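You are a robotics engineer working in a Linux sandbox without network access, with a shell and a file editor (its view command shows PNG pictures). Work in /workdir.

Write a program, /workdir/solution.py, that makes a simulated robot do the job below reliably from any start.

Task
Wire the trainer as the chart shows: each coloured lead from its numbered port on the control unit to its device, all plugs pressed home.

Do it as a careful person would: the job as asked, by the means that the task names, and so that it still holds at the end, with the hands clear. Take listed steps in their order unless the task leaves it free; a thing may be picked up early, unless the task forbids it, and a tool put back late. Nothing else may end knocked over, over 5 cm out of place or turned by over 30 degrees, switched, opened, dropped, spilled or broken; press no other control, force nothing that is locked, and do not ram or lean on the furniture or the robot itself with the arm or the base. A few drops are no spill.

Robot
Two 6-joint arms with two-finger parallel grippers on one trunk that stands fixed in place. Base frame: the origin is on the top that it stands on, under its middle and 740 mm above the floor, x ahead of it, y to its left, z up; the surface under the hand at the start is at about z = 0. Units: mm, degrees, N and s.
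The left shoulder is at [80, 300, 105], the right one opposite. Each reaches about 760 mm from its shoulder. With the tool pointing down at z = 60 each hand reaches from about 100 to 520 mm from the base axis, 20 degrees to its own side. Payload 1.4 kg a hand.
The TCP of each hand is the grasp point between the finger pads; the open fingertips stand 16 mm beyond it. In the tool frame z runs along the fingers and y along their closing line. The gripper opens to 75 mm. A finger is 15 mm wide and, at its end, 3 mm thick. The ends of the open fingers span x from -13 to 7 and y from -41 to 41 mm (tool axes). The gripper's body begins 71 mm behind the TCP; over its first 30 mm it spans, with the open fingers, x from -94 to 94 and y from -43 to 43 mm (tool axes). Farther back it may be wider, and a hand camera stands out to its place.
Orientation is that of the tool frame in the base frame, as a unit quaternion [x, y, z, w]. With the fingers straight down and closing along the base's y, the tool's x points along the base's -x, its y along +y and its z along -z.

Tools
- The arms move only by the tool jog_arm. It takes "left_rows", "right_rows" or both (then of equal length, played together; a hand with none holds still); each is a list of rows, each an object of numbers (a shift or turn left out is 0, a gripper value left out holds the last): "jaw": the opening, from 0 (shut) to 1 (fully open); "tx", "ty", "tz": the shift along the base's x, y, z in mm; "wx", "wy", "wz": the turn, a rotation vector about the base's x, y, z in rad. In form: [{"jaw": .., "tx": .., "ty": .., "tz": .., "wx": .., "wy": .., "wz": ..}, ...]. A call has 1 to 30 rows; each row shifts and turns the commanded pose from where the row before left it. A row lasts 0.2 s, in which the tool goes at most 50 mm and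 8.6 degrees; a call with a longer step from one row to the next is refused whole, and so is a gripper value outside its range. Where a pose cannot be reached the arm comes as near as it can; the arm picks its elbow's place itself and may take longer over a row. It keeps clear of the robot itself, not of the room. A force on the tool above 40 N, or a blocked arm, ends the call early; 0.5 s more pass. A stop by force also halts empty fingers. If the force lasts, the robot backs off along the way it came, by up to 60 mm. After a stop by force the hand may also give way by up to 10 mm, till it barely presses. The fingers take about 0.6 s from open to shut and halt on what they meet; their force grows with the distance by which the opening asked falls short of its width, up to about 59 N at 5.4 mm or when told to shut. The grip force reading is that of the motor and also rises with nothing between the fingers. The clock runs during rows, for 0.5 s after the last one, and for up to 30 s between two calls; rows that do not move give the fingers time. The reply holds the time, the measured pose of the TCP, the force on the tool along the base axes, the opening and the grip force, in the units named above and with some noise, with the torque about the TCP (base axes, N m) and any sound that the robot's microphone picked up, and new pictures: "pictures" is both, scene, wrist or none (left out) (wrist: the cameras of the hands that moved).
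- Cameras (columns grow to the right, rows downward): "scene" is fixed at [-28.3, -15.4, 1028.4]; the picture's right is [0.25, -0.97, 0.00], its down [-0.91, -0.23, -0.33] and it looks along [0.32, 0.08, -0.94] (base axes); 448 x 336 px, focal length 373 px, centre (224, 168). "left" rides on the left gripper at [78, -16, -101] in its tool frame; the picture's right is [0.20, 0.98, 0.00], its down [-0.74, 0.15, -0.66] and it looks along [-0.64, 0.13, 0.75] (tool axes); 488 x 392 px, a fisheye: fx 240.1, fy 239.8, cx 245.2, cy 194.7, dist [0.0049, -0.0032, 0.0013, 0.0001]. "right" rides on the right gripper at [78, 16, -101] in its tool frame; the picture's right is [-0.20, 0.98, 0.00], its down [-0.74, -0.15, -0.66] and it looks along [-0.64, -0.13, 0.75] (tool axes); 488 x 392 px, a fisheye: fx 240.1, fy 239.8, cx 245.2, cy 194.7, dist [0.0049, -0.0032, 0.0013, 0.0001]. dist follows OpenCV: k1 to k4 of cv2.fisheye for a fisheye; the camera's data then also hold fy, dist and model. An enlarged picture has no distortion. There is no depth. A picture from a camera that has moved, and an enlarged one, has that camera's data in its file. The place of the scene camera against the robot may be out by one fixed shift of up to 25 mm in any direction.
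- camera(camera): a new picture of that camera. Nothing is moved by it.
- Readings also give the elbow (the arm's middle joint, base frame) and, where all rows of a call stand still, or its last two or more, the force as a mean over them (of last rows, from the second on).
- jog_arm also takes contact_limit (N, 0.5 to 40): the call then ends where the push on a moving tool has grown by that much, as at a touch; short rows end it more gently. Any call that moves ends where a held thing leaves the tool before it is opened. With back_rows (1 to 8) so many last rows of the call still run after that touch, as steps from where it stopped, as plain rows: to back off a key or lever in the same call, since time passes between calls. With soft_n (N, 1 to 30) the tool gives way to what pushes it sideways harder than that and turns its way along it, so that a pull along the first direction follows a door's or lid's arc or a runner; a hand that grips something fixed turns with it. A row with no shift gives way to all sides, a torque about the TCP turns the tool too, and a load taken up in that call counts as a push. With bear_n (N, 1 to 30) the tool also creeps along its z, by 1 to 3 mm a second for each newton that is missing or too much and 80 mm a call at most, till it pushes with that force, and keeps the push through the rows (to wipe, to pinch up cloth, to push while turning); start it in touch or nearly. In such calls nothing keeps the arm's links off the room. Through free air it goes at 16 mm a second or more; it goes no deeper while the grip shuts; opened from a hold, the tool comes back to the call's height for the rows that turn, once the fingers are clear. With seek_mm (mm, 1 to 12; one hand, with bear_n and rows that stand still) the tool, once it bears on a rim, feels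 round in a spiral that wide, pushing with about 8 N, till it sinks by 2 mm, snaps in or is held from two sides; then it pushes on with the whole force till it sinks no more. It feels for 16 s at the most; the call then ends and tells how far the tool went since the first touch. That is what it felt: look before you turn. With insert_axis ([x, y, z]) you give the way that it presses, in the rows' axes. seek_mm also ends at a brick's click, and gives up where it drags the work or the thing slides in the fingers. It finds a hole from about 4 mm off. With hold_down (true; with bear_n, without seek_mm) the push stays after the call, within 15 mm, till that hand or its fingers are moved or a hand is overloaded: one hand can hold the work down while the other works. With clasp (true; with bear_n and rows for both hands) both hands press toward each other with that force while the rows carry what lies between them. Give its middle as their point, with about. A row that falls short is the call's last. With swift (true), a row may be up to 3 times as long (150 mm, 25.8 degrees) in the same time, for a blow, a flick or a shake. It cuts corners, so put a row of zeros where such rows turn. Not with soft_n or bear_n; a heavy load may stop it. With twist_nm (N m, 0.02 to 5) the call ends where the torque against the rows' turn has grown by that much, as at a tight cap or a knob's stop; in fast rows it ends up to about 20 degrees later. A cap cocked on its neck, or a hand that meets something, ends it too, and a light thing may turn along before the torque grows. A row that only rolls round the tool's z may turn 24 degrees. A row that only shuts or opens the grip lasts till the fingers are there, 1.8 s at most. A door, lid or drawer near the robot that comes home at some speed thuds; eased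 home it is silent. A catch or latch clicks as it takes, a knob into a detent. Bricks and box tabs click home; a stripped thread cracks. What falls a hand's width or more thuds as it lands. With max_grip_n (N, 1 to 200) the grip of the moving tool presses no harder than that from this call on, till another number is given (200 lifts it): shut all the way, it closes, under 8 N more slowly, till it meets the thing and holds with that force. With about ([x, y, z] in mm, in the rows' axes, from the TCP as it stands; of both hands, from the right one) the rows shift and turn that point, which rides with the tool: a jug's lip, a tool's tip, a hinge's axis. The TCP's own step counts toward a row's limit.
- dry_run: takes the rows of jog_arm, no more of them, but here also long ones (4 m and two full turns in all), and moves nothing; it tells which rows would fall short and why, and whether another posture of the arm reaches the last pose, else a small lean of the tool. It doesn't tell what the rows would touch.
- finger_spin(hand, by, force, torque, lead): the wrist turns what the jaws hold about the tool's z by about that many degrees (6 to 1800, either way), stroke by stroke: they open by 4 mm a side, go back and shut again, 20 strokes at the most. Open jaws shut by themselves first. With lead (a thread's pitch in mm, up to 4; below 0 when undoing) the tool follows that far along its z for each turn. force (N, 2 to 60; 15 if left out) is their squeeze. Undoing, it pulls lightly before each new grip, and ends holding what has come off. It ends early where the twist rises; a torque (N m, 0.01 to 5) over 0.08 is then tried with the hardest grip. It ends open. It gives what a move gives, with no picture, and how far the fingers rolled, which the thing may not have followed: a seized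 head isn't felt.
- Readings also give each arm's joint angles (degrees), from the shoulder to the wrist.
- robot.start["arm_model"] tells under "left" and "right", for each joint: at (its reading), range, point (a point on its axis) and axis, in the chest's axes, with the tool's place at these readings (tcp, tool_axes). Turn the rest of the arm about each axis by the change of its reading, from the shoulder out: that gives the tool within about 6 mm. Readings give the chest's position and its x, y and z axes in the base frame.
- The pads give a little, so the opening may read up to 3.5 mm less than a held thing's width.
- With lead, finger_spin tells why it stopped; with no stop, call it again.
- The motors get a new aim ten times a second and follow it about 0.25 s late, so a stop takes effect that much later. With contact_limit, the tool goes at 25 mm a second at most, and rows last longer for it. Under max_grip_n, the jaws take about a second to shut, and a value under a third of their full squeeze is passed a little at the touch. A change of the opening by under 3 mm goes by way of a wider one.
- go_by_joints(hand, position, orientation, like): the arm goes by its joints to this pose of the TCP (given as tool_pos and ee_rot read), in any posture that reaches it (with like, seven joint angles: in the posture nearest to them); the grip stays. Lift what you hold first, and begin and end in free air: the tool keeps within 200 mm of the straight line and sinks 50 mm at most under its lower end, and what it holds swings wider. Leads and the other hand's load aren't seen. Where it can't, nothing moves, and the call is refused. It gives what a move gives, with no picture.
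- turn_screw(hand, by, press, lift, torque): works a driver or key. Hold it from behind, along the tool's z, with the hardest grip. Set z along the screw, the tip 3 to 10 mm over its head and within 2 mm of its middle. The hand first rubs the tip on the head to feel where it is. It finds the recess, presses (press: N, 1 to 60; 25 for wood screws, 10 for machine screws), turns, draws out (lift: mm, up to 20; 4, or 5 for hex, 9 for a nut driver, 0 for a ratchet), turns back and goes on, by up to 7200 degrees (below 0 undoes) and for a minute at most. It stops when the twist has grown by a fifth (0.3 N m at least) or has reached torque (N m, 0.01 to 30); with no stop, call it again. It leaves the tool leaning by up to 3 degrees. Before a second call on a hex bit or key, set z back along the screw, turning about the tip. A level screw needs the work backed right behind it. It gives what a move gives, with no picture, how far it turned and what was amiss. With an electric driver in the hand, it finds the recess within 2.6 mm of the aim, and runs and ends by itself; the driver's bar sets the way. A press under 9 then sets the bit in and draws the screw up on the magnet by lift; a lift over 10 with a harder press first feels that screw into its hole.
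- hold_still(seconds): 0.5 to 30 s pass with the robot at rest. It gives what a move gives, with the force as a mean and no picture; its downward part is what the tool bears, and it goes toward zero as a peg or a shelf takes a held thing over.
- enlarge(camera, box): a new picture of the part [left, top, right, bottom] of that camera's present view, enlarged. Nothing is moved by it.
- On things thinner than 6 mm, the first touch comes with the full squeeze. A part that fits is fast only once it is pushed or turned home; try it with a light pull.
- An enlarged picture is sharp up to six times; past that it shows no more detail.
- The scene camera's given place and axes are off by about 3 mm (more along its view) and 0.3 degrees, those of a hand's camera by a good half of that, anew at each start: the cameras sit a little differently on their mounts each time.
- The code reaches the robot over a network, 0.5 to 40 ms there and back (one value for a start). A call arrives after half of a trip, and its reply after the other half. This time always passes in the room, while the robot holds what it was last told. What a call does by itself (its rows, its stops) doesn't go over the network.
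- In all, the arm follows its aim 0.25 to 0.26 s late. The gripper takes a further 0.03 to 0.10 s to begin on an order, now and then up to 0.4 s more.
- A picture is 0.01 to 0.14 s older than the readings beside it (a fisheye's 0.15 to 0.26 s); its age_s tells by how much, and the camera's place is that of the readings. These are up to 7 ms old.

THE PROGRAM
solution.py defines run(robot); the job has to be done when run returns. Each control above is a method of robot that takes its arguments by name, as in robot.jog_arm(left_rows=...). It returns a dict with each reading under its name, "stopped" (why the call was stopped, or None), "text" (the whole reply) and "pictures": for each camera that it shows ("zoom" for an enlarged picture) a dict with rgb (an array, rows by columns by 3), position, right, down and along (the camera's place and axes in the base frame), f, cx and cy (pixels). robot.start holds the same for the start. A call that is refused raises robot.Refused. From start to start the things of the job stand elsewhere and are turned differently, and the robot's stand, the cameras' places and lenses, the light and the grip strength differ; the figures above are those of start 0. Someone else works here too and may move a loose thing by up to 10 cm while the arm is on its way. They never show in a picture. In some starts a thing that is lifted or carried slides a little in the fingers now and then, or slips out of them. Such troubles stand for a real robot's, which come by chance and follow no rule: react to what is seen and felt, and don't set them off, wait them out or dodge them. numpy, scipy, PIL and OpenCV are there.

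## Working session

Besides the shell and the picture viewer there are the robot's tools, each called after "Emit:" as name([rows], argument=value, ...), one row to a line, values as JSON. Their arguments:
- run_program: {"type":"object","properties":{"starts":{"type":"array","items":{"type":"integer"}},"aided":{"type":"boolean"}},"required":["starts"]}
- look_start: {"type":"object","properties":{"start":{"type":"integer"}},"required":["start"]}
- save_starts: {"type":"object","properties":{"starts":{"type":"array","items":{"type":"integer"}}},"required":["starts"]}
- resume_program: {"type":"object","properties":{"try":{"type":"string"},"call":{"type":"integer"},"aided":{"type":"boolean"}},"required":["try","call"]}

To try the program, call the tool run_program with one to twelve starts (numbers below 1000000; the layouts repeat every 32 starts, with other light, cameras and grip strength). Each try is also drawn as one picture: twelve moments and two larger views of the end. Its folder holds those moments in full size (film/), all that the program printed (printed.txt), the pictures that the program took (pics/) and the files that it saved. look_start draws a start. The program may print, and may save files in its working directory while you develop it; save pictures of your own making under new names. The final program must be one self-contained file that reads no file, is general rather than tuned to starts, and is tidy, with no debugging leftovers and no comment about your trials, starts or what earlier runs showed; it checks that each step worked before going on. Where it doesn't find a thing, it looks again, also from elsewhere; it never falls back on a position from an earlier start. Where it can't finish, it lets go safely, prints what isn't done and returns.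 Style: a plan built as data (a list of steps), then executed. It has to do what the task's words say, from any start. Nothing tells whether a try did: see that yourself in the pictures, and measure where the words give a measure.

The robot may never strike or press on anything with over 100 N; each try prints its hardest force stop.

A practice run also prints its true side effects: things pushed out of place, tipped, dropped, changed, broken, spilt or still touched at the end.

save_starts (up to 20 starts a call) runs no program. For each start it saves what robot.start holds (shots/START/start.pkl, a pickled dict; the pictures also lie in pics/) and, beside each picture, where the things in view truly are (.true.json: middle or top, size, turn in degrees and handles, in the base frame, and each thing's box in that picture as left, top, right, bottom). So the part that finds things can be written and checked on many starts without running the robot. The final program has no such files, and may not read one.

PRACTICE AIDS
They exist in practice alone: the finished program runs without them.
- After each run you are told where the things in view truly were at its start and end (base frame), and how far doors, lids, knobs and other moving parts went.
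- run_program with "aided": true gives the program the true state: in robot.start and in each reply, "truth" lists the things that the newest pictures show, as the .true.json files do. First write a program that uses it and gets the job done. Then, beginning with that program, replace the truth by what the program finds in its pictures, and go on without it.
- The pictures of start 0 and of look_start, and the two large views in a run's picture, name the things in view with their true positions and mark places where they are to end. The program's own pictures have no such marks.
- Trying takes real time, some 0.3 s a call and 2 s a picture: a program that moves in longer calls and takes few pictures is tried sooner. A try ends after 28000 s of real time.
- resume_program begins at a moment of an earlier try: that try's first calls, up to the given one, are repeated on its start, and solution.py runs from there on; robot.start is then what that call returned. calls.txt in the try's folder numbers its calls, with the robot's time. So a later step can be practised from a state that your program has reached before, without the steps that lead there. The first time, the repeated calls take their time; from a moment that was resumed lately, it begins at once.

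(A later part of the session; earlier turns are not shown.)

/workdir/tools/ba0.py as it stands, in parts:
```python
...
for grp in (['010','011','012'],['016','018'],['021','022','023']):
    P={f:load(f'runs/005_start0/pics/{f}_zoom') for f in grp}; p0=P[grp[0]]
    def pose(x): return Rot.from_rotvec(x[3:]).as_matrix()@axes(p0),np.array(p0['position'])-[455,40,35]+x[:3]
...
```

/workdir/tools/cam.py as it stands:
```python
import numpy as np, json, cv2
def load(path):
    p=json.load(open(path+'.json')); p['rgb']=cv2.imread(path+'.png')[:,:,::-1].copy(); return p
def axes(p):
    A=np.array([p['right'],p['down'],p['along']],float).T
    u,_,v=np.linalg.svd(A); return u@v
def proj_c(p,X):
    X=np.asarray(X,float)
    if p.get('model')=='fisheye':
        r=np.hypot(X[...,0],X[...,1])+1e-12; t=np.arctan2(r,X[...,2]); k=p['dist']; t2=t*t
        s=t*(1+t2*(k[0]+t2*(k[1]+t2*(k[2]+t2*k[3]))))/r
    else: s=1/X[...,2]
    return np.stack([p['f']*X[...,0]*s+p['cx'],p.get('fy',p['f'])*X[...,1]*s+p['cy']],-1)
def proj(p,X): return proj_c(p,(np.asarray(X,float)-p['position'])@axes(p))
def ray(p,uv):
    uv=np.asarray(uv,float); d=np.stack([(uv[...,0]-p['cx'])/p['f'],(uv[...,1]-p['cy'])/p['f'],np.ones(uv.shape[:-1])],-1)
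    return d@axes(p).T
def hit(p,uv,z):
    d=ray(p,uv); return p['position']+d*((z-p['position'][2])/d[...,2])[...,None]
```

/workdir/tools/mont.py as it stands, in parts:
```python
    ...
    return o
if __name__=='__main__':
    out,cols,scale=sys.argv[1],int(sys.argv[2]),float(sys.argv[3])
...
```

View /workdir/view/a.png

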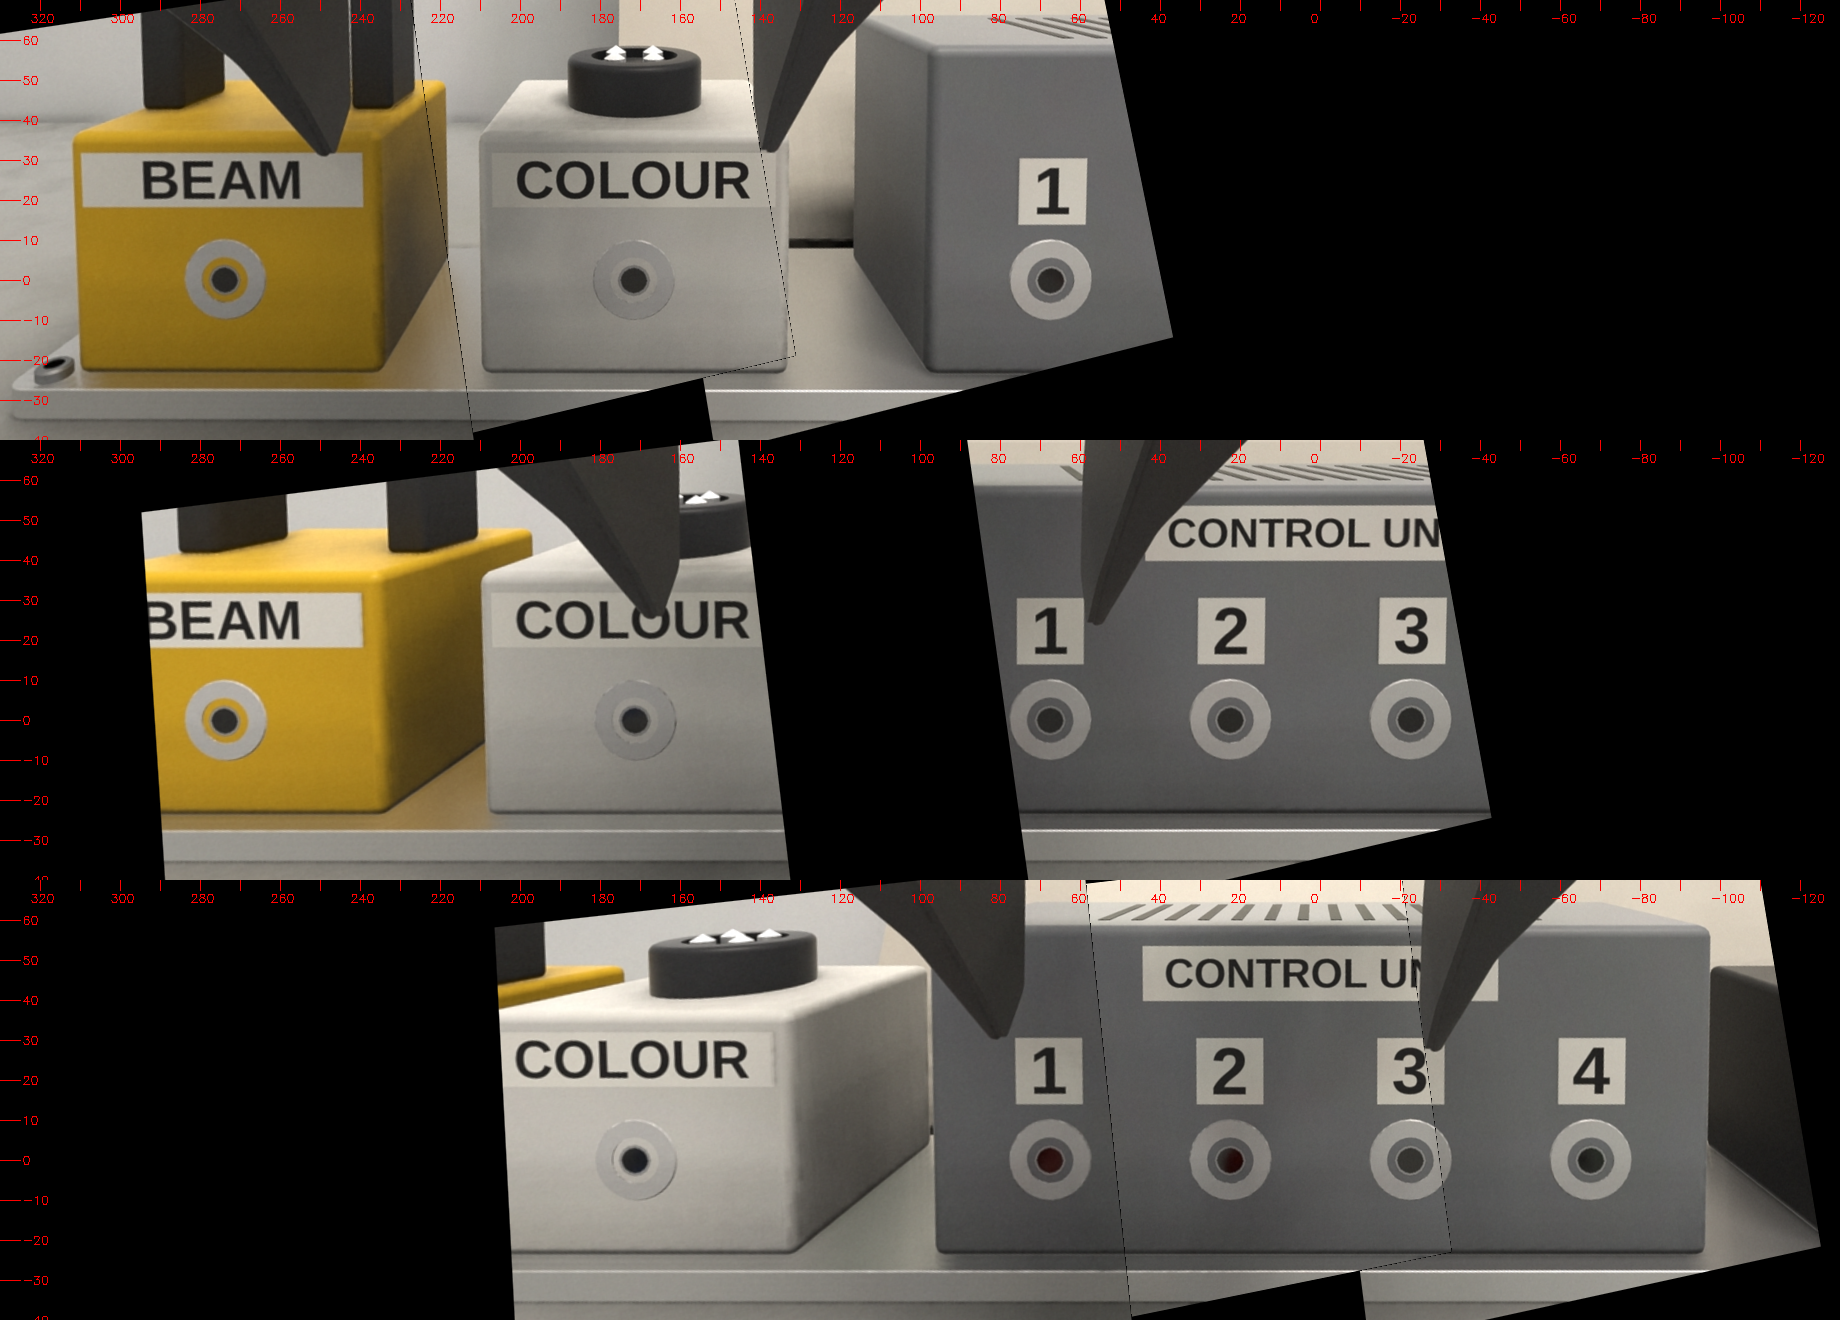

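```bash
cd /workdir; cat > tools/ba1.py <<'EOF'
import sys,pickle; sys.path.insert(0,'tools')
from cam import *
from scipy.optimize import least_squares
from scipy.spatial.transform import Rotation as Rot
from scipy.ndimage import map_coordinates, gaussian_filter
np.set_printoptions(precision=2,suppress=True,linewidth=200)
names=['y1','y2','y3','yC','yB','yM','yV','ro','ri','rh','nw','n0','n1','dw','d0','d1','cw','c0','c1','xr','xh','xdev','zdev']
m0=np.array([67.5,22.5,-22.5,171.5,274,-171.5,-274,10,5.7,3.15,8.3,14,30.5,35,18.3,31.8,44.5,40,53.5,0,0,0,0])
def model(m):
    g=dict(zip(names,m)); P=[];N=[]
    def circ(x,y,z,r,s,n):
        a=np.arange(n)*2*np.pi/n; d=np.c_[0*a,np.cos(a),np.sin(a)]; P.append([x,y,z]+r*d); N.append(s*d)
    def rect(x,y,w,z0,z1):
        for t in np.arange(-1,1.01,2/14)*.9:
            P.append([[x,y+t*w,z0],[x,y+t*w,z1]]); N.append([[0,0,1],[0,0,-1]])
        for t in np.linspace(.15,.85,7):
            z=z0+t*(z1-z0); P.append([[x,y-w,z],[x,y+w,z]]); N.append([[0,1,0],[0,-1,0]])
    for k,y in dict(a=67.5,b=g['y2'],c=g['y3'],d=-67.5,C=g['yC'],B=g['yB'],M=g['yM'],V=g['yV']).items():
        dev=k.isupper(); x=g['xdev']*dev; z=g['zdev']*dev
        circ(x+g['xh'],y,z,g['rh'],1,16)
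        if k not in 'CB': circ(x+g['xr'],y,z,g['ro'],-1,32); circ(x+g['xr'],y,z,g['ri'],1,20)
        if k!='C':
            if dev: rect(x,y,g['dw'],g['d0'],g['d1'])
            else: rect(0,y,g['nw'],g['n0'],g['n1'])
    rect(0,0,g['cw'],g['c0'],g['c1'])
    return np.vstack(P).astype(float),np.vstack(N).astype(float)
def gray(p):
    if 'g' not in p: p['g']=gaussian_filter((p['rgb'].astype(np.float32)/255).mean(2),.7)
    return p['g']
OFF=.5
def edges(p,R,t,P,N,rng):
    X=(P-t)@R; uv=proj_c(p,X); T=np.cross(N,[1,0,0])
    a=(proj_c(p,X+.05*T@R)-uv); n=np.c_[-a[:,1],a[:,0]]; n/=np.linalg.norm(n,axis=1)[:,None]
    k=((proj_c(p,X+.05*N@R)-uv)*n).sum(1)/.05; n*=np.sign(k)[:,None]; k=abs(k)
    s=np.linspace(-1,1,41); Q=uv[:,None]+n[:,None]*(s[None]*rng*k[:,None])[...,None]
    g=gray(p); h,w=g.shape; ok=(Q[...,0].min(1)>2)&(Q[...,0].max(1)<w-2)&(Q[...,1].min(1)>2)&(Q[...,1].max(1)<h-2)&(X[:,2]>10)
    v=map_coordinates(g,[Q[...,1]-OFF,Q[...,0]-OFF],order=3,prefilter=True); d=np.gradient(v,axis=1); i=d[:,1:-1].argmax(1)+1; r=np.arange(len(P))
    a,b,c=d[r,i-1],d[r,i],d[r,i+1]; f=(a-c)/(2*(a-2*b+c)-1e-12); ok&=(b>=a)&(b>=c)&(b/(rng*k/20)>.015)
    return uv+n*((s[i]+f/20)*rng*k)[:,None],n,ok
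def fit(ps,R,t,m,rngs):
    P,N=model(m)
    for rng in rngs:
        E=[edges(p,R,t,P,N,rng) for p in ps]
        def res(x):
            R1=Rot.from_rotvec(x[3:]/200).as_matrix()@R; return np.concatenate([((proj_c(p,(P[ok]-t-x[:3])@R1)-q[ok])*n[ok]).sum(1) for p,(q,n,ok) in zip(ps,E)])
        s=least_squares(res,np.zeros(6),loss='cauchy',f_scale=rng*.8); R=Rot.from_rotvec(s.x[3:]/200).as_matrix()@R; t=t+s.x[:3]
    return R,t,np.median(abs(s.fun)),len(s.fun)
if __name__=='__main__':
    Y={'1':67.5,'2':22.5,'3':-22.5,'4':-67.5,'C':171.5,'B':274,'M':-171.5,'V':-274}
    W={'010':{'1':(603-483,82)},'011':{'C':(1137-966,121)},'012':{'B':(1637-1449,241)},
    '016':{'3':(553-483,594-483),'2':(745-483,628-483),'1':(924-483,661-483)},'018':{'C':(1564-1449,728-483),'B':(1882-1449,786-483)},
    '021':{'4':(720-483,1094-966),'3':(903-483,1126-966)},'022':{'2':(1210-966,1113-966),'1':(1406-966,1148-966)},'023':{'C':(1838-1449,1239-966)},
    '029':{'V':(1217-966,1545-1449)},'030':{'M':(1756-1449,1543-1449)},'027':{'4':(450,1702-1449)}}
    G=[]; off=None
    for grp in (['009','010','011','012'],['015','016','017','018'],['020','021','022','023'],['027','028','029','030'],['033','034','035','036'],['038','039','040','041']):
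        P={f:load(f'runs/005_start0/pics/{f}_zoom') for f in grp}; p0=P[grp[2]]
        def pose(x): return Rot.from_rotvec(x[3:]).as_matrix()@axes(p0),np.array(p0['position'])-[455,40,35]+x[:3]
        if any(f in W for f in grp):
            def res(x):
                R,t=pose(x); r=[]
                for f in grp:
                    for k,uv in W.get(f,{}).items(): r+=list(proj_c(P[f],(np.array([0,Y[k],0])-t)@R)-np.array(uv)*488/483)
                return np.r_[r,x[:3]/10,x[3:]/.03]
            off=least_squares(res,np.zeros(6)).x; R,t=pose(off)
            R,t,e,n=fit([P[f] for f in grp],R,t,m0,[2,1.5,1,.7])
        else:
            best=[]
            for dy in (-6,-3,0,3,6):
              for dz in (-3,0,3):
                R,t=pose(off+[0,dy,dz,0,0,0]); best.append(fit([P[grp[0]]],R,t,m0,[3,2,1.5,1]))
            R,t,e,n=max(best,key=lambda b:b[3]/b[2]); R,t,e,n=fit([P[f] for f in grp],R,t,m0,[2,1.5,1,.7])
            off=np.r_[t-np.array(p0['position'])+[455,40,35],Rot.from_matrix(R@axes(p0).T).as_rotvec()]
        print(grp[0],t,t-p0['position'],np.degrees(Rot.from_matrix(R@axes(p0).T).as_rotvec()),e,n)
        G.append(([P[f] for f in grp[1:]],R,t,P[grp[0]]))
    m=m0.copy()
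    for rng in (1,.6,.5):
        Pm,Nm=model(m); E=[[edges(p,R,t,Pm,Nm,rng) for p in ps] for ps,R,t,_ in G]
        def res(x):
            Pm,_=model(x[:len(m)]); r=[(x[:len(m)]-m0)*.01]; j=len(m)
            for (ps,R,t,_),e in zip(G,E):
                for p,(q,n,ok) in zip(ps,e):
                    R0=axes(ps[1]).T@axes(p)
                    r.append(((proj_c(p,(Pm[ok]-t-x[j:j+3])@Rot.from_rotvec(x[j+3:j+6]/200).as_matrix()@R@R0)-q[ok])*n[ok]).sum(1))
                j+=6
            return np.concatenate(r)
        s=least_squares(res,np.r_[m,np.zeros(6*len(G))],loss='cauchy',f_scale=.4); m=s.x[:len(m)]
        G=[(ps,Rot.from_rotvec(x[3:]/200).as_matrix()@R,t+x[:3],w) for (ps,R,t,w),x in zip(G,s.x[len(m):].reshape(-1,6))]
        print(np.median(abs(s.fun)),len(s.fun),dict(zip(names,np.round(m,2).tolist())))
    pickle.dump((m,G),open('view/ba.pkl','wb'))
    # table-plane rectification in trainer units
    out=[]
    for ps,R,t,w in G:
        yy,xx=np.meshgrid(np.arange(330,-330,-.36),np.arange(-20,-130,-.36)); X=np.stack([xx,yy,0*yy-29.5+15],-1)
        uv=(proj_c(w,(X-t)@R)-.5).astype(np.float32); out.append(cv2.remap(w['rgb'],uv[...,0],uv[...,1],cv2.INTER_LINEAR))
    cv2.imwrite('view/a.png',np.vstack(out)[:,:,::-1])
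EOF
time python3 tools/ba1.py
```

```text
009 [-187.18  170.22   84.88] [-441.88  -44.88  -42.22] [-0.04  2.45  0.9 ] 0.21364189040245718 632
015 [-187.24   87.06   76.34] [-440.34  -39.74  -43.56] [1.37 1.88 1.09] 0.22971892547086153 1069
020 [-185.05    1.86   77.71] [-438.15  -35.24  -45.29] [2.27 1.26 1.09] 0.232694164167558 1324
027 [-186.19 -262.08   83.38] [-440.19  -46.08  -42.02] [-3.72  0.27  1.35] 0.20391468154974818 563
033 [-190.1  -175.99   75.53] [-440.    -49.79  -42.77] [-4.36 -0.78  1.23] 0.2293829353877056 922
038 [-188.56  -88.69   77.3 ] [-438.76  -52.09  -42.5 ] [-4.73 -1.25  1.21] 0.2430104551564449 1335
0.12346807651646391 2711 {'y1': 67.5, 'y2': 22.49, 'y3': -22.51, 'yC': 171.17, 'yB': 273.76, 'yM': -171.11, 'yV': -273.67, 'ro': 10.19, 'ri': 5.76, 'rh': 3.18, 'nw': 8.33, 'n0': 14.08, 'n1': 30.75, 'dw': 35.18, 'd0': 18.5, 'd1': 32.22, 'cw': 44.02, 'c0': 40.02, 'c1': 53.74, 'xr': 0.15, 'xh': -0.23, 'xdev': -0.06, 'zdev': 0.01}
0.12241904712963794 2719 {'y1': 67.5, 'y2': 22.49, 'y3': -22.51, 'yC': 171.17, 'yB': 273.77, 'yM': -171.1, 'yV': -273.65, 'ro': 10.19, 'ri': 5.76, 'rh': 3.19, 'nw': 8.33, 'n0': 14.08, 'n1': 30.75, 'dw': 35.18, 'd0': 18.5, 'd1': 32.22, 'cw': 44.02, 'c0': 40.01, 'c1': 53.74, 'xr': 0.15, 'xh': -0.22, 'xdev': -0.07, 'zdev': 0.02}
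0.12283859712500994 2721 {'y1': 67.5, 'y2': 22.49, 'y3': -22.51, 'yC': 171.17, 'yB': 273.77, 'yM': -171.1, 'yV': -273.65, 'ro': 10.19, 'ri': 5.76, 'rh': 3.19, 'nw': 8.33, 'n0': 14.08, 'n1': 30.75, 'dw': 35.18, 'd0': 18.5, 'd1': 32.22, 'cw': 44.02, 'c0': 40.01, 'c1': 53.74, 'xr': 0.15, 'xh': -0.22, 'xdev': -0.08, 'zdev': 0.02}
real	0m9.055s
user	0m11.202s
sys	0m0.298s
```

View /workdir/view/a.png

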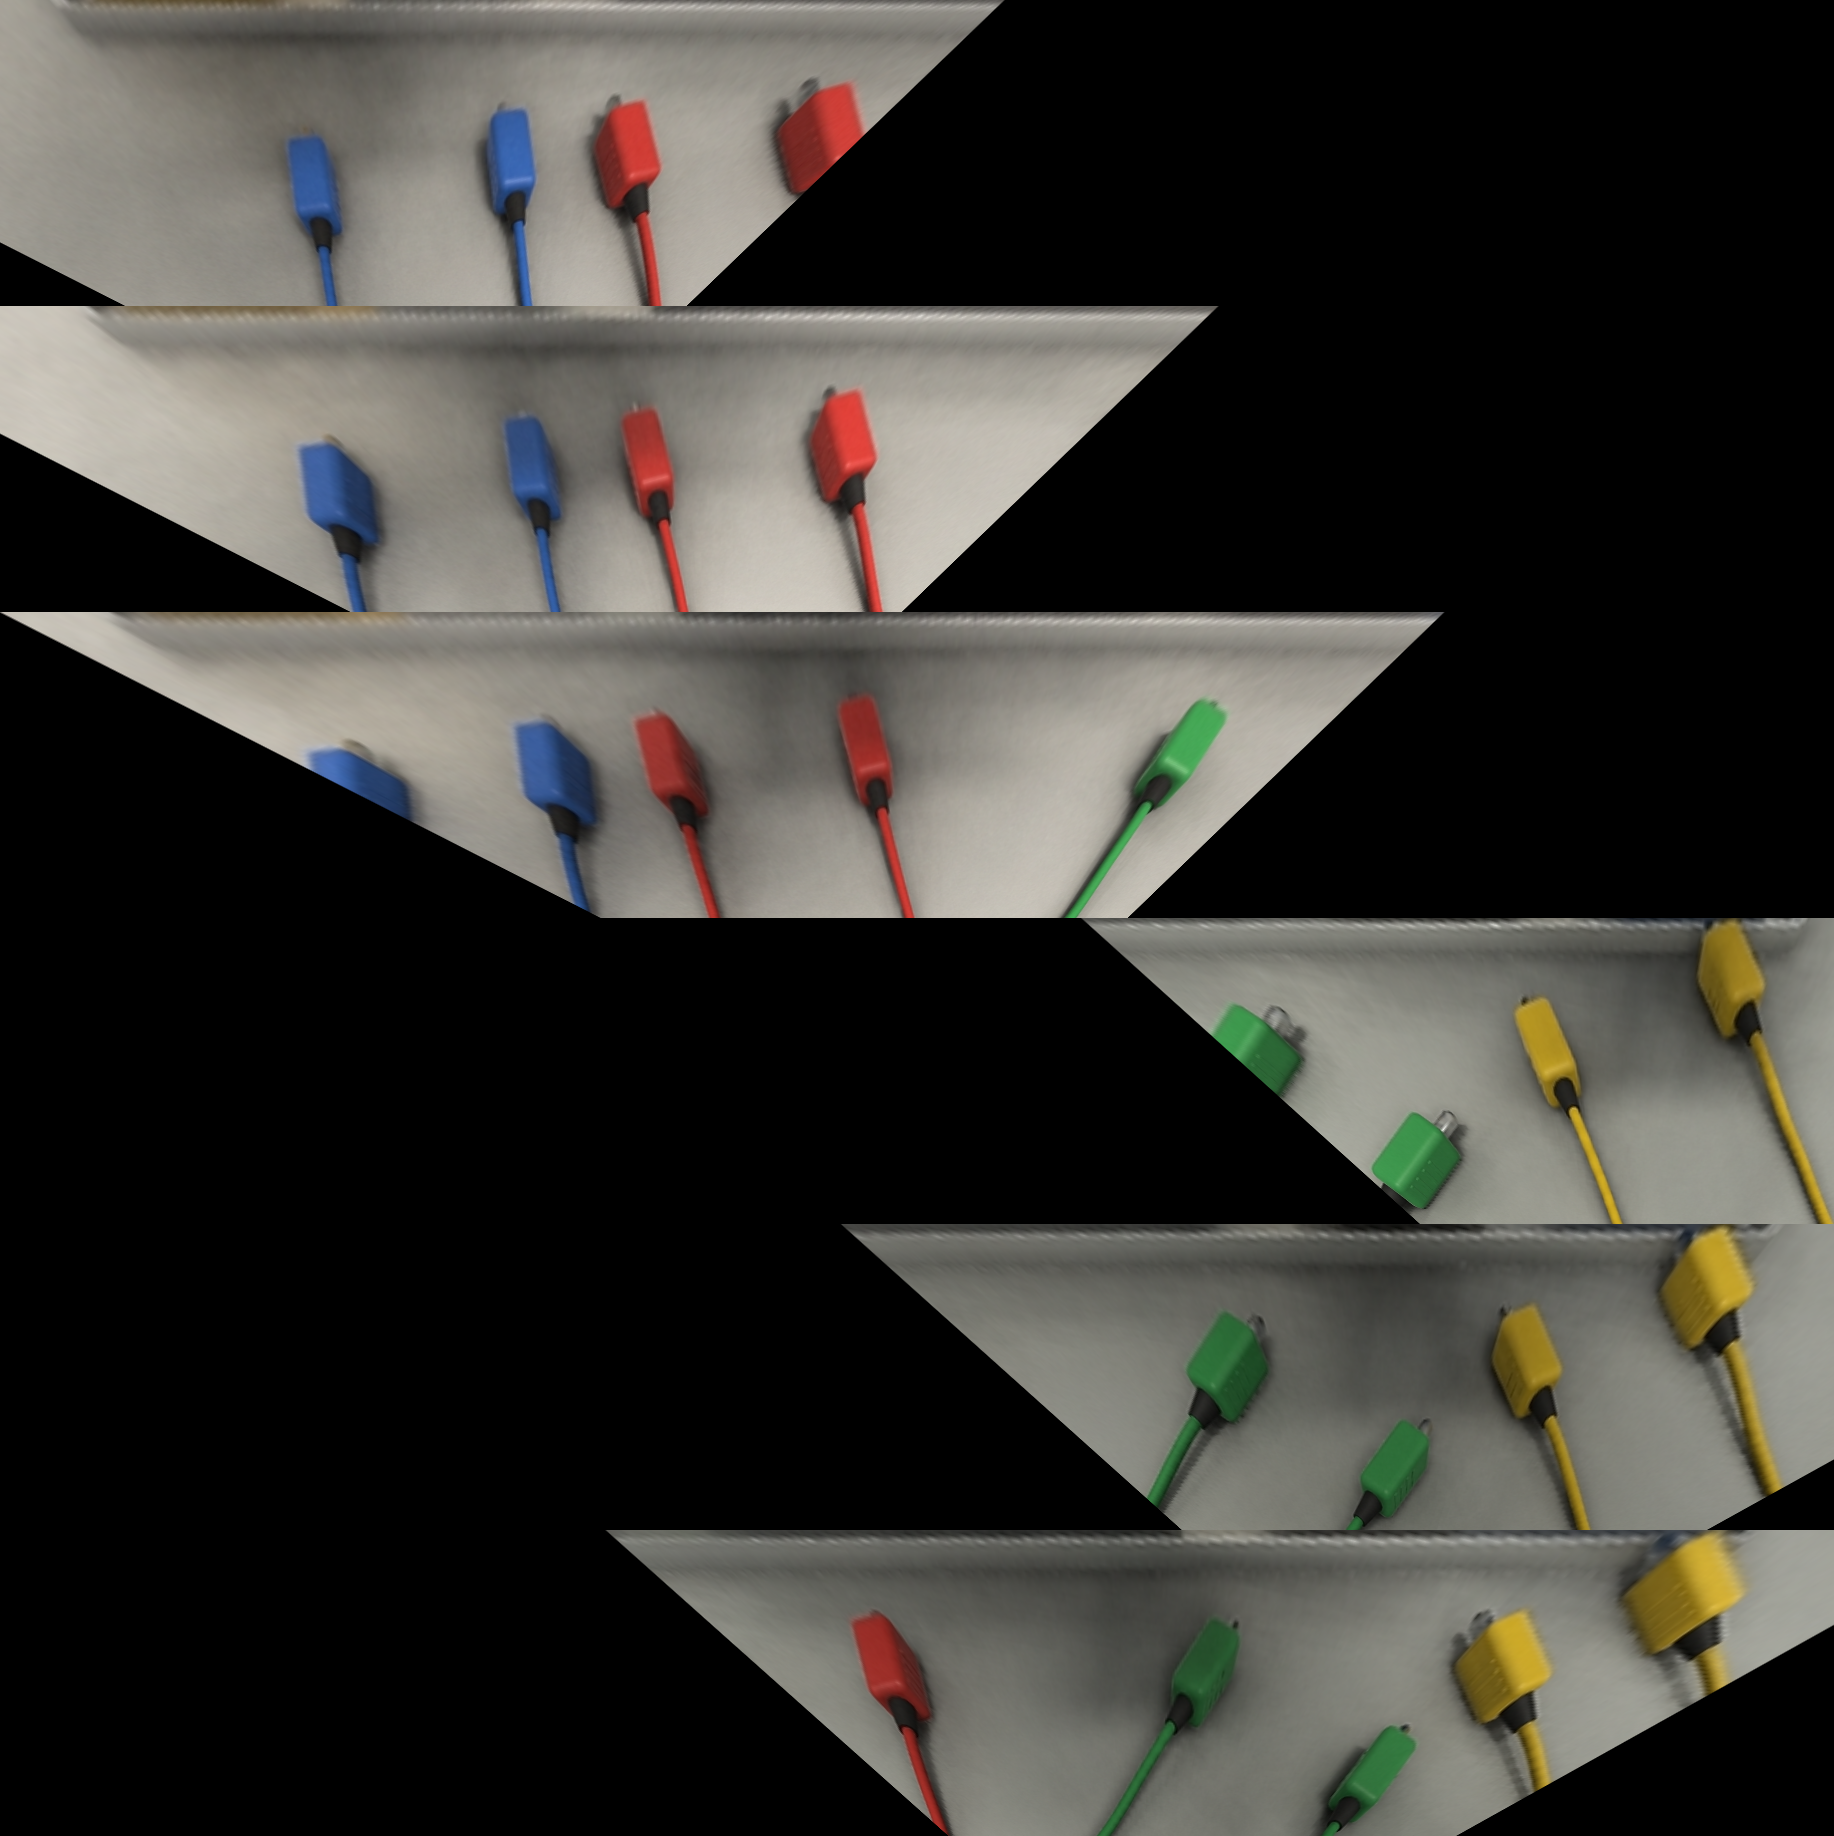

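```bash
cd /workdir; mkdir -p src
cat > src/a_base.py <<'EOF'
"""Wires the trainer as its chart shows.

The hands' readings are degrees and millimetres off, so each hand measures its true pose with its own
camera against the trainer's front face. Unless said otherwise, poses are 4 x 4 matrices in the trainer
frame: origin on the table under the middle of the four ports, x into the face, y to the left, z up.
"""
import itertools

import cv2
import numpy as np
from scipy.spatial.transform import Rotation

CHART = [("red", "1", "MOTOR"), ("yellow", "2", "BEAM"), ("blue", "3", "VALVE"), ("green", "4", "COLOUR")]
SOCKET_Y = {"BEAM": 280.0, "COLOUR": 175.0, "1": 69.0, "2": 23.0, "3": -23.0, "4": -69.0,
            "MOTOR": -175.0, "VALVE": -280.0}
SOCKET_Z = 30.0
HOLE_R, RING_INNER_R, RING_OUTER_R = 3.25, 5.9, 10.4


# ---------------------------------------------------------------- geometry

def frame(rotation=np.eye(3), origin=(0, 0, 0)):
    result = np.eye(4)
    result[:3, :3], result[:3, 3] = rotation, origin
    return result


def turn(vector):
    return cv2.Rodrigues(np.asarray(vector, float))[0]


def turn_vector(rotation):
    return Rotation.from_matrix(rotation).as_rotvec()


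def placed(x=0.0, y=0.0, z=0.0, yaw=0.0, pitch=0.0, roll=0.0):
    return frame(Rotation.from_euler("ZYX", [yaw, pitch, roll], degrees=True).as_matrix(), (x, y, z))


def inverse(pose):
    return frame(pose[:3, :3].T, -pose[:3, :3].T @ pose[:3, 3])


def carry(pose, points):
    return np.asarray(points, float) @ pose[:3, :3].T + pose[:3, 3]


def shifted(pose, step):
    """The pose moved by step[:3] and turned about its own origin by step[3:]."""
    step = np.r_[step, np.zeros(6 - len(step))]
    return frame(turn(step[3:]) @ pose[:3, :3], pose[:3, 3] + step[:3])


def step_between(a, b):
    return np.r_[b[:3, 3] - a[:3, 3], turn_vector(b[:3, :3] @ a[:3, :3].T)]


def yaw_of(pose):
    return np.degrees(np.arctan2(pose[1, 0], pose[0, 0]))


def unit(vectors):
    return vectors / (np.linalg.norm(vectors, axis=-1, keepdims=True) + 1e-12)


# ---------------------------------------------------------------- pictures

class Picture:
    """One picture with its lens. Points are given in the camera's frame."""

    def __init__(self, data):
        self.rgb = np.asarray(data["rgb"], np.float32)
        self.grey = cv2.GaussianBlur(np.log(self.rgb.mean(2) + 25), (0, 0), 0.6)
        self.size = np.array(self.rgb.shape[1::-1])
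        self.focal = np.array([data["f"], data.get("fy", data["f"])])
        self.centre = np.array([data["cx"], data["cy"]])
        self.dist = data["dist"] if data.get("model") == "fisheye" else None
        axes = Rotation.from_matrix(np.array([data["right"], data["down"], data["along"]]).T)
        self.reading = frame(axes.as_matrix(), data["position"])

    def project(self, points):
        if self.dist is None:
            scale = 1 / np.maximum(points[..., 2], 1.0)
        else:
            radius = np.hypot(points[..., 0], points[..., 1]) + 1e-9
            angle = np.arctan2(radius, points[..., 2])
            scale = angle * np.polyval(np.r_[self.dist[::-1], 1.0], angle ** 2) / radius
        return points[..., :2] * scale[..., None] * self.focal + self.centre

    def shows(self, pixels, margin=2):
        inside = ((pixels > margin) & (pixels < self.size - margin)).all(-1)
        if self.dist is not None:
            inside &= np.linalg.norm((pixels - self.centre) / self.focal, axis=-1) < 1.03
        return inside

    @staticmethod
    def sample(image, pixels, interpolation=cv2.INTER_LINEAR):
        grid = np.clip(pixels - 0.5, -9, 4000).astype(np.float32)
        return cv2.remap(image, grid[..., 0], grid[..., 1], interpolation, borderMode=cv2.BORDER_REPLICATE)


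def find_edges(picture, image, points, normals, tangents, reach, least):
    """Looks up to `reach` mm across model edges for the steepest rise of `image` along the normals.

    Returns the pixels found, the edges' normals in the picture, pixels per mm and which were found.
    """
    pixels = picture.project(points)
    along = picture.project(points + 0.05 * tangents) - pixels
    across = unit(np.c_[-along[:, 1], along[:, 0]])
    scale = ((picture.project(points + 0.05 * normals) - pixels) * across).sum(1) / 0.05
    across *= np.sign(scale)[:, None]
    scale = np.abs(scale) + 1e-6
    spacing = np.maximum(reach * scale, 1.5) / 10
    line = pixels[:, None] + across[:, None] * (spacing[:, None] * np.arange(-12, 13))[..., None]
    profile = picture.sample(image, line, cv2.INTER_CUBIC)
    rise = (profile[:, 2:] - profile[:, :-2]) / (2 * spacing[:, None])
    rows, peak = np.arange(len(points)), rise[:, 1:-1].argmax(1) + 1
    before, top, after = rise[rows, peak - 1], rise[rows, peak], rise[rows, peak + 1]
    found = (top > least) & (top >= before) & (top >= after) & picture.shows(line).all(1)
    offset = peak - 11 + np.clip((before - after) / (2 * (before - 2 * top + after) - 1e-9), -1, 1)
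    return pixels + across * (offset * spacing)[:, None], across, scale, found


def robust_fit(misfit, spread, prior=None, rounds=4):
    """Gauss-Newton from zero. Misfits are in units of their noise; outliers fade, `spread` is a prior."""
    x = np.zeros(len(spread))
    prior = x.copy() if prior is None else prior
    for _ in range(rounds):
        now = misfit(x)
        slope = np.stack([(misfit(x + d) - now) / 1e-3 for d in np.diag(spread) * 1e-3], 1)
        weighted = slope.T / (1 + (now / 1.5) ** 2) ** 2
        normal = weighted @ slope + np.eye(len(x))
        x = x - spread * np.linalg.solve(normal, weighted @ now + (x - prior) / spread)
    return x, misfit(x), np.linalg.inv(normal) * np.outer(spread, spread)
EOF
cat > src/b_face.py <<'EOF'


# ---------------------------------------------------------------- the trainer's face

def face_labels():
    """Each label as middle y, middle z, half width and half height."""
    labels = {"unit": (0.0, SOCKET_Z + 47.9, 45.0, 7.0)}
    for name, y in SOCKET_Y.items():
        labels[name] = (y, SOCKET_Z + 22.9, 8.5, 8.5) if name.isdigit() else (y, SOCKET_Z + 25.9, 36.0, 7.0)
    return labels


def face_edges():
    """Points on the outlines of holes, rings and labels, with normals that point to the brighter side."""
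    points, normals, wide = [], [], []
    for name, y in SOCKET_Y.items():
        circles = [(HOLE_R, 1, 12)]
        if name not in ("COLOUR", "BEAM"):
            circles += [(RING_INNER_R, 1, 14), (RING_OUTER_R, -1, 24)]
        for radius, side, count in circles:
            for angle in np.arange(count) * 2 * np.pi / count:
                way = np.array([0, np.cos(angle), np.sin(angle)])
                points.append((0, y, SOCKET_Z) + radius * way)
                normals.append(side * way)
                wide.append(radius != RING_INNER_R)
    for name, (y, z, width, height) in face_labels().items():
        if name == "COLOUR":
            continue
        for side in (-1, 1):
            across = np.linspace(-1, 1, 6 if name.isdigit() else 14) * (width - 1.5)
            upward = np.linspace(-1, 1, 6) * (height - 1.5)
            points += [(0, y + d, z + side * height) for d in across] + [(0, y + side * width, z + d) for d in upward]
            normals += [(0, 0, -side)] * len(across) + [(0, -side, 0)] * len(upward)
            wide += [True] * (len(across) + len(upward))
    return np.array(points, float), np.array(normals, float), np.array(wide)


def face_contrast(rgb, valid):
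    """Fine brightness contrast and coarse yellow-blue contrast of a flattened picture."""
    def blurred(image, width):
        return cv2.GaussianBlur(image * valid, (0, 0), width) / (cv2.GaussianBlur(valid, (0, 0), width) + 1e-3)
    level = np.log(rgb + 25)
    fine = blurred(level.mean(2), 0.7) - blurred(level.mean(2), 3)
    fine /= np.sqrt(blurred(fine ** 2, 5)) + 0.06
    tint = level[..., 0] - level[..., 2]
    return np.dstack([fine, np.clip(tint - np.median(tint), -0.8, 0.8) * 0.4]).astype(np.float32) * valid[..., None]


def face_grid(margin_y=0, margin_z=0):
    """Points 2 mm apart on the plane of the face."""
    y, z = np.meshgrid(np.arange(324 + margin_y, -325 - margin_y, -2.0), np.arange(90 + margin_z, 7 - margin_z, -2.0))
    return np.stack([0 * y, y, z], -1)


def face_pattern():
    """How the face looks from the front, and which points of face_grid belong to it."""
    _, y, z = np.moveaxis(face_grid(), -1, 0)
    rgb, solid = np.full(y.shape + (3,), 130, np.float32), np.zeros(y.shape, np.float32)
    paints = {"BEAM": (170, 130, 15), "COLOUR": (165, 165, 165), "MOTOR": (35, 35, 35), "VALVE": (25, 65, 120)}
    for middle, width, top, paint in [(0, 97, 88, (85, 88, 92))] + [(SOCKET_Y[n], 38, 67, p) for n, p in paints.items()]:
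        box = (abs(y - middle) < width) & (z < top)
        rgb[box], solid[box] = paint, 1
    for middle, level, width, height in face_labels().values():
        rgb[(abs(y - middle) < width) & (abs(z - level) < height)] = 170
        rgb[(abs(y - middle) < 0.65 * width - 2) & (abs(z - level) < 0.65 * height)] = 105
    for middle in SOCKET_Y.values():
        radius = np.hypot(y - middle, z - SOCKET_Z)
        rgb[(radius > RING_INNER_R) & (radius < RING_OUTER_R)] = 150
        rgb[radius < HOLE_R] = 40
    return face_contrast(rgb, solid), solid


FACE_POINTS, FACE_NORMALS, FACE_WIDE = face_edges()
FACE_PATTERN, FACE_SOLID = face_pattern()


def match_face(picture, hidden, guesses, margin_y, margin_z):
    """Slides the face's pattern over the picture from each guess; gives the camera poses, best first."""
    grid, rated = face_grid(margin_y, margin_z), []
    smooth = cv2.GaussianBlur(picture.rgb, (0, 0), 0.7)
    for guess in guesses:
        pixels = picture.project(carry(inverse(guess), grid))
        valid = picture.shows(pixels) * (1 - picture.sample(hidden, pixels))
        seen = face_contrast(picture.sample(smooth, pixels), valid.astype(np.float32))
        score = cv2.matchTemplate(seen, FACE_PATTERN, cv2.TM_CCORR)
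        energy = cv2.matchTemplate((seen ** 2).sum(2), FACE_SOLID, cv2.TM_CCORR)
        score /= np.sqrt(np.abs(energy) + 100)
        row, column = np.unravel_index(score.argmax(), score.shape)
        rated.append((score.max(), shifted(guess, [0, 2 * column - margin_y, 2 * row - margin_z])))
    return [camera for _, camera in sorted(rated, key=lambda entry: -entry[0])]


def fit_face(pictures, hidden, camera, reaches):
    """Fits the camera's pose to the face's edges in pictures taken from one place.

    Returns the pose, the number of edge points that agree with it, and their share of those in view.
    """
    for reach in reaches:
        chosen = FACE_WIDE | (reach < 1.6)
        points, normals = FACE_POINTS[chosen], FACE_NORMALS[chosen]
        local = carry(inverse(camera), points)
        ways = normals @ camera[:3, :3], np.cross(normals, [1, 0, 0]) @ camera[:3, :3]
        free = hidden(local)
        sharpest, matches = np.zeros(len(points)), []
        for picture in sorted(pictures, key=lambda p: -p.focal[0]):
            pixels, across, scale, found = find_edges(picture, picture.grey, local, *ways, reach, 0.02)
            in_view = free & picture.shows(picture.project(local), 6) & (sharpest == 0) & (scale > 0.25)
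            sharpest[in_view] = scale[in_view]
            noise = np.hypot(0.3, 0.35 * max(reach - 0.6, 0) * scale)
            use = found & in_view
            matches.append((picture, points[use], pixels[use], across[use] / noise[use, None]))

        def misfit(step):
            back = inverse(shifted(camera, step))
            return np.concatenate([((picture.project(carry(back, model)) - pixels) * across).sum(1)
                                   for picture, model, pixels, across in matches])
        step, rest, _ = robust_fit(misfit, np.array([5, 5, 5, 0.02, 0.02, 0.02]), rounds=3)
        camera = shifted(camera, step)
    agreeing = int((abs(rest) < 2).sum())
    return camera, agreeing, agreeing / max(1, (sharpest > 0).sum())
EOF
cat > tools/build.py <<'EOF'
import glob,sys
src=''.join(open(f).read() for f in sorted(glob.glob('/workdir/src/*.py')))
open('/workdir/tools/core.py','w').write(src)
if len(sys.argv)>1: open('/workdir/solution.py','w').write(src+(open(sys.argv[1]).read() if sys.argv[1]!='final' else ''))
EOF
python3 tools/build.py; cat > tools/t_lock.py <<'EOF'
import sys,pickle,time; sys.path.insert(0,'tools')
from core import *
np.set_printoptions(precision=1,suppress=True,linewidth=200)
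res={}
for s in range(32):
    st=pickle.load(open(f'shots/{s}/start.pkl','rb')); p=Picture(st['pictures']['scene']); t=time.time()
    gs=[inverse(placed(x,0,0,yaw))@p.reading for x in (420,460,500,540) for yaw in range(-12,13,2)]
    c=match_face(p,np.zeros(p.grey.shape,np.float32),gs,200,50)[0]
    T=p.reading@inverse(c); # slide along the view to z=0
    d=T[:3,3]-p.reading[:3,3]; o=p.reading[:3,3]+d*(-p.reading[2,3]/d[2]); res[s]=(o[0],o[1],yaw_of(T))
    print(s,o,round(yaw_of(T),1),round(time.time()-t,1))
pickle.dump(res,open('view/trainer.pkl','wb'))
EOF
python3 tools/t_lock.py
```

```text
0 [461.9  40.2   0. ] -0.0 1.2
1 [431.8 -55.6   0. ] -0.0 1.3
2 [478.1  38.1   0. ] 0.0 0.9
3 [454.   56.1   0. ] 0.0 1.0
4 [440.2  -9.1   0. ] 0.0 1.0
5 [500.7 -98.3   0. ] -0.0 0.9
6 [495.2  83.5   0. ] -0.0 0.9
7 [456.6 -23.4   0. ] -0.0 1.0
8 [ 455.2 -105.6    0. ] -0.0 1.0
9 [429.5 108.    0. ] 0.0 0.9
10 [457.1  -8.6   0. ] 0.0 1.2
11 [440.1 -16.5   0. ] 0.0 1.2
12 [433.9 -17.2   0. ] -4.0 1.1
13 [445.3 -17.8   0. ] -0.0 1.3
14 [454.5 -25.5   0. ] -0.0 1.2
15 [499.3 -90.3   0. ] -0.0 1.1
16 [456.1  -7.4   0. ] 0.0 1.0
17 [456.8  16.7   0. ] 0.0 0.9
18 [495.6  53.2   0. ] 0.0 1.0
19 [451.5 -69.1   0. ] 0.0 0.9
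20 [491.9  42.5   0. ] 0.0 0.9
21 [455.9 -11.1   0. ] 0.0 0.9
22 [456.9  94.1   0. ] -0.0 0.9
23 [461.8 -62.2   0. ] -0.0 0.9
24 [438.2   5.9   0. ] 0.0 0.9
25 [428.   38.2  -0. ] 0.0 0.9
26 [448.9 -47.2   0. ] -0.0 0.9
27 [431.3  -8.6   0. ] -0.0 0.9
28 [476.8  39.9   0. ] -4.0 0.9
29 [432.9 -75.4   0. ] 0.0 0.9
30 [429.7   0.6   0. ] 0.0 0.9
31 [490.   34.5   0. ] 0.0 0.9
```

```bash
cd /workdir; cat > src/c_arm.py <<'EOF'


# ---------------------------------------------------------------- the arms

JOINTS = [0, 1, 3, 4, 5, 6]
DEAD_BAND = np.radians([0.2, 0.9, 1.0, 0.7, 0.6, 0.6])
FULL_OPENING = 75.0
ROW_KEYS = ("tx", "ty", "tz", "wx", "wy", "wz")


def tool_pose(x, y, z, yaw=0.0, tilt=30.0):
    """Fingers down, closing across the heading `yaw`, and swung ahead by `tilt`."""
    return placed(x, y, z, yaw, 180 - tilt)


class Arm:
    """Kinematics and motion of one arm. Poses are in the base frame, as the motors read them."""

    def __init__(self, robot, side):
        self.robot, self.side = robot, side
        model, chest = robot.start["arm_model"][side], np.array(robot.start["chest position"])
        self.zero = np.radians(model["at"])[JOINTS]
        self.limits = np.radians(model["range"])[JOINTS]
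        self.pivots = np.array(model["point"])[JOINTS] + chest
        self.axes = unit(np.array(model["axis"])[JOINTS])
        self.home = frame(Rotation.from_matrix(np.array(model["tool_axes"]).T).as_matrix(), model["tcp"] + chest)
        self.mount = inverse(self.home) @ Picture(robot.start["pictures"][side]).reading
        self.note(robot.start)
        self.aim = self.joints.copy()

    def forward(self, joints):
        """The tool's pose and its Jacobian."""
        link, pivots, axes = np.eye(4), [], []
        for pivot, axis, angle in zip(self.pivots, self.axes, joints - self.zero):
            pivots.append(carry(link, pivot))
            axes.append(link[:3, :3] @ axis)
            rotation = turn(axis * angle)
            link = link @ frame(rotation, pivot - rotation @ pivot)
        pose = link @ self.home
        return pose, np.r_[np.cross(axes, pose[:3, 3] - pivots).T, np.transpose(axes)]

    def solve(self, pose, joints=None):
        """Joint angles for a pose of the tool, and by how many mm they miss it."""
        joints = np.array(self.zero if joints is None else joints)
        weights = np.array([1, 1, 1, 200, 200, 200.0])
        for _ in range(40):
            reached, slope = self.forward(joints)
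            miss, slope = step_between(reached, pose) * weights, slope * weights[:, None]
            if np.linalg.norm(miss) < 1e-3:
                break
            change = np.linalg.solve(slope.T @ slope + 20 * np.eye(6), slope.T @ miss)
            joints = np.clip(joints + change * min(1, 0.4 / (abs(change).max() + 1e-9)), *self.limits.T)
        return joints, np.linalg.norm(miss)

    def note(self, reply):
        pose = frame(Rotation.from_quat(reply[self.side + "_ee_rot"]).as_matrix(), reply[self.side + "_tool_pos"])
        self.joints = self.solve(pose, np.radians(reply[self.side + "_joint angles"])[JOINTS])[0]
        self.opening = reply[self.side + "_grip_width"]
        self.force = np.array(reply[self.side + "_wrist_force"])
        self.reply = reply

    def play(self, rows, **options):
        for first in range(0, len(rows), 30):
            self.note(self.robot.jog_arm(**{self.side + "_rows": rows[first:first + 30]}, **options))
            if self.reply["stopped"]:
                self.aim = self.joints.copy()
                return False
        return True

    def glide(self, aims, stride=25.0, rest=2, opening=None, **options):
        """Moves the aim in straight lines through the poses of these joint angles, `stride` mm a row."""
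        rows = []
        for aim in aims:
            step = step_between(self.forward(self.aim)[0], self.forward(aim)[0])
            count = int(max(np.linalg.norm(step[:3]), 240 * np.linalg.norm(step[3:])) / stride) + 1
            rows += [dict(zip(ROW_KEYS, (step / count).tolist())) for _ in range(count)]
            self.aim = np.array(aim)
        rows += [{"tx": 0.0} for _ in range(rest)]
        if opening is not None:
            rows[0]["jaw"] = opening / FULL_OPENING
        return self.play(rows, **options)
EOF
cat > tools/x_fing.py <<'EOF'

import pickle
class Rec:
    def __init__(s,r): s.r=r; s.start=r.start; s.Refused=r.Refused; s.log=[('start',{},r.start)]
    def __getattr__(s,n):
        def f(**kw):
            r=getattr(s.r,n)(**kw); s.log.append((n,kw,r)); return r
        return f
    def save(s): pickle.dump(s.log,open('log.pkl','wb'))
def run(robot):
    robot=Rec(robot)
    A={h:Arm(robot,h) for h in('left','right')}
    a=A['left']
    a.glide([a.solve(tool_pose(250,480,120,60,0))[0]])
    for o in (75,40,15,0):
        a.glide([],rest=6,opening=o,pictures='wrist')
        robot.enlarge(camera='left',box=[60,110,420,392]); robot.enlarge(camera='left',box=[160,120,330,290])
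    a.glide([a.solve(tool_pose(300,330,150))[0]],opening=40)
    A['right'].glide([A['right'].solve(tool_pose(300,-330,150))[0]],opening=40)
    rng=np.random.default_rng(1)
    for h,sg in(('left',1),('right',-1)):
        a=A[h]
        poses=[(270,150*sg,220,0,20),(270,300*sg,220,0,20),(300,30*sg,220,0,20)]
        while len(poses)<22:
            p=(rng.uniform(290,400),sg*rng.uniform(-30,330),rng.uniform(45,110),rng.uniform(-35,35)*(len(poses)%2),30)
            if a.solve(tool_pose(*p))[1]<.1: poses.append(p)
        for p in poses:
            a.glide([a.solve(tool_pose(*p))[0]],rest=5,pictures='wrist')
        a.glide([a.solve(tool_pose(300,330*sg,150))[0]])
    robot.save()
EOF
python3 tools/build.py tools/x_fing.py
```

```text
(no output)
```

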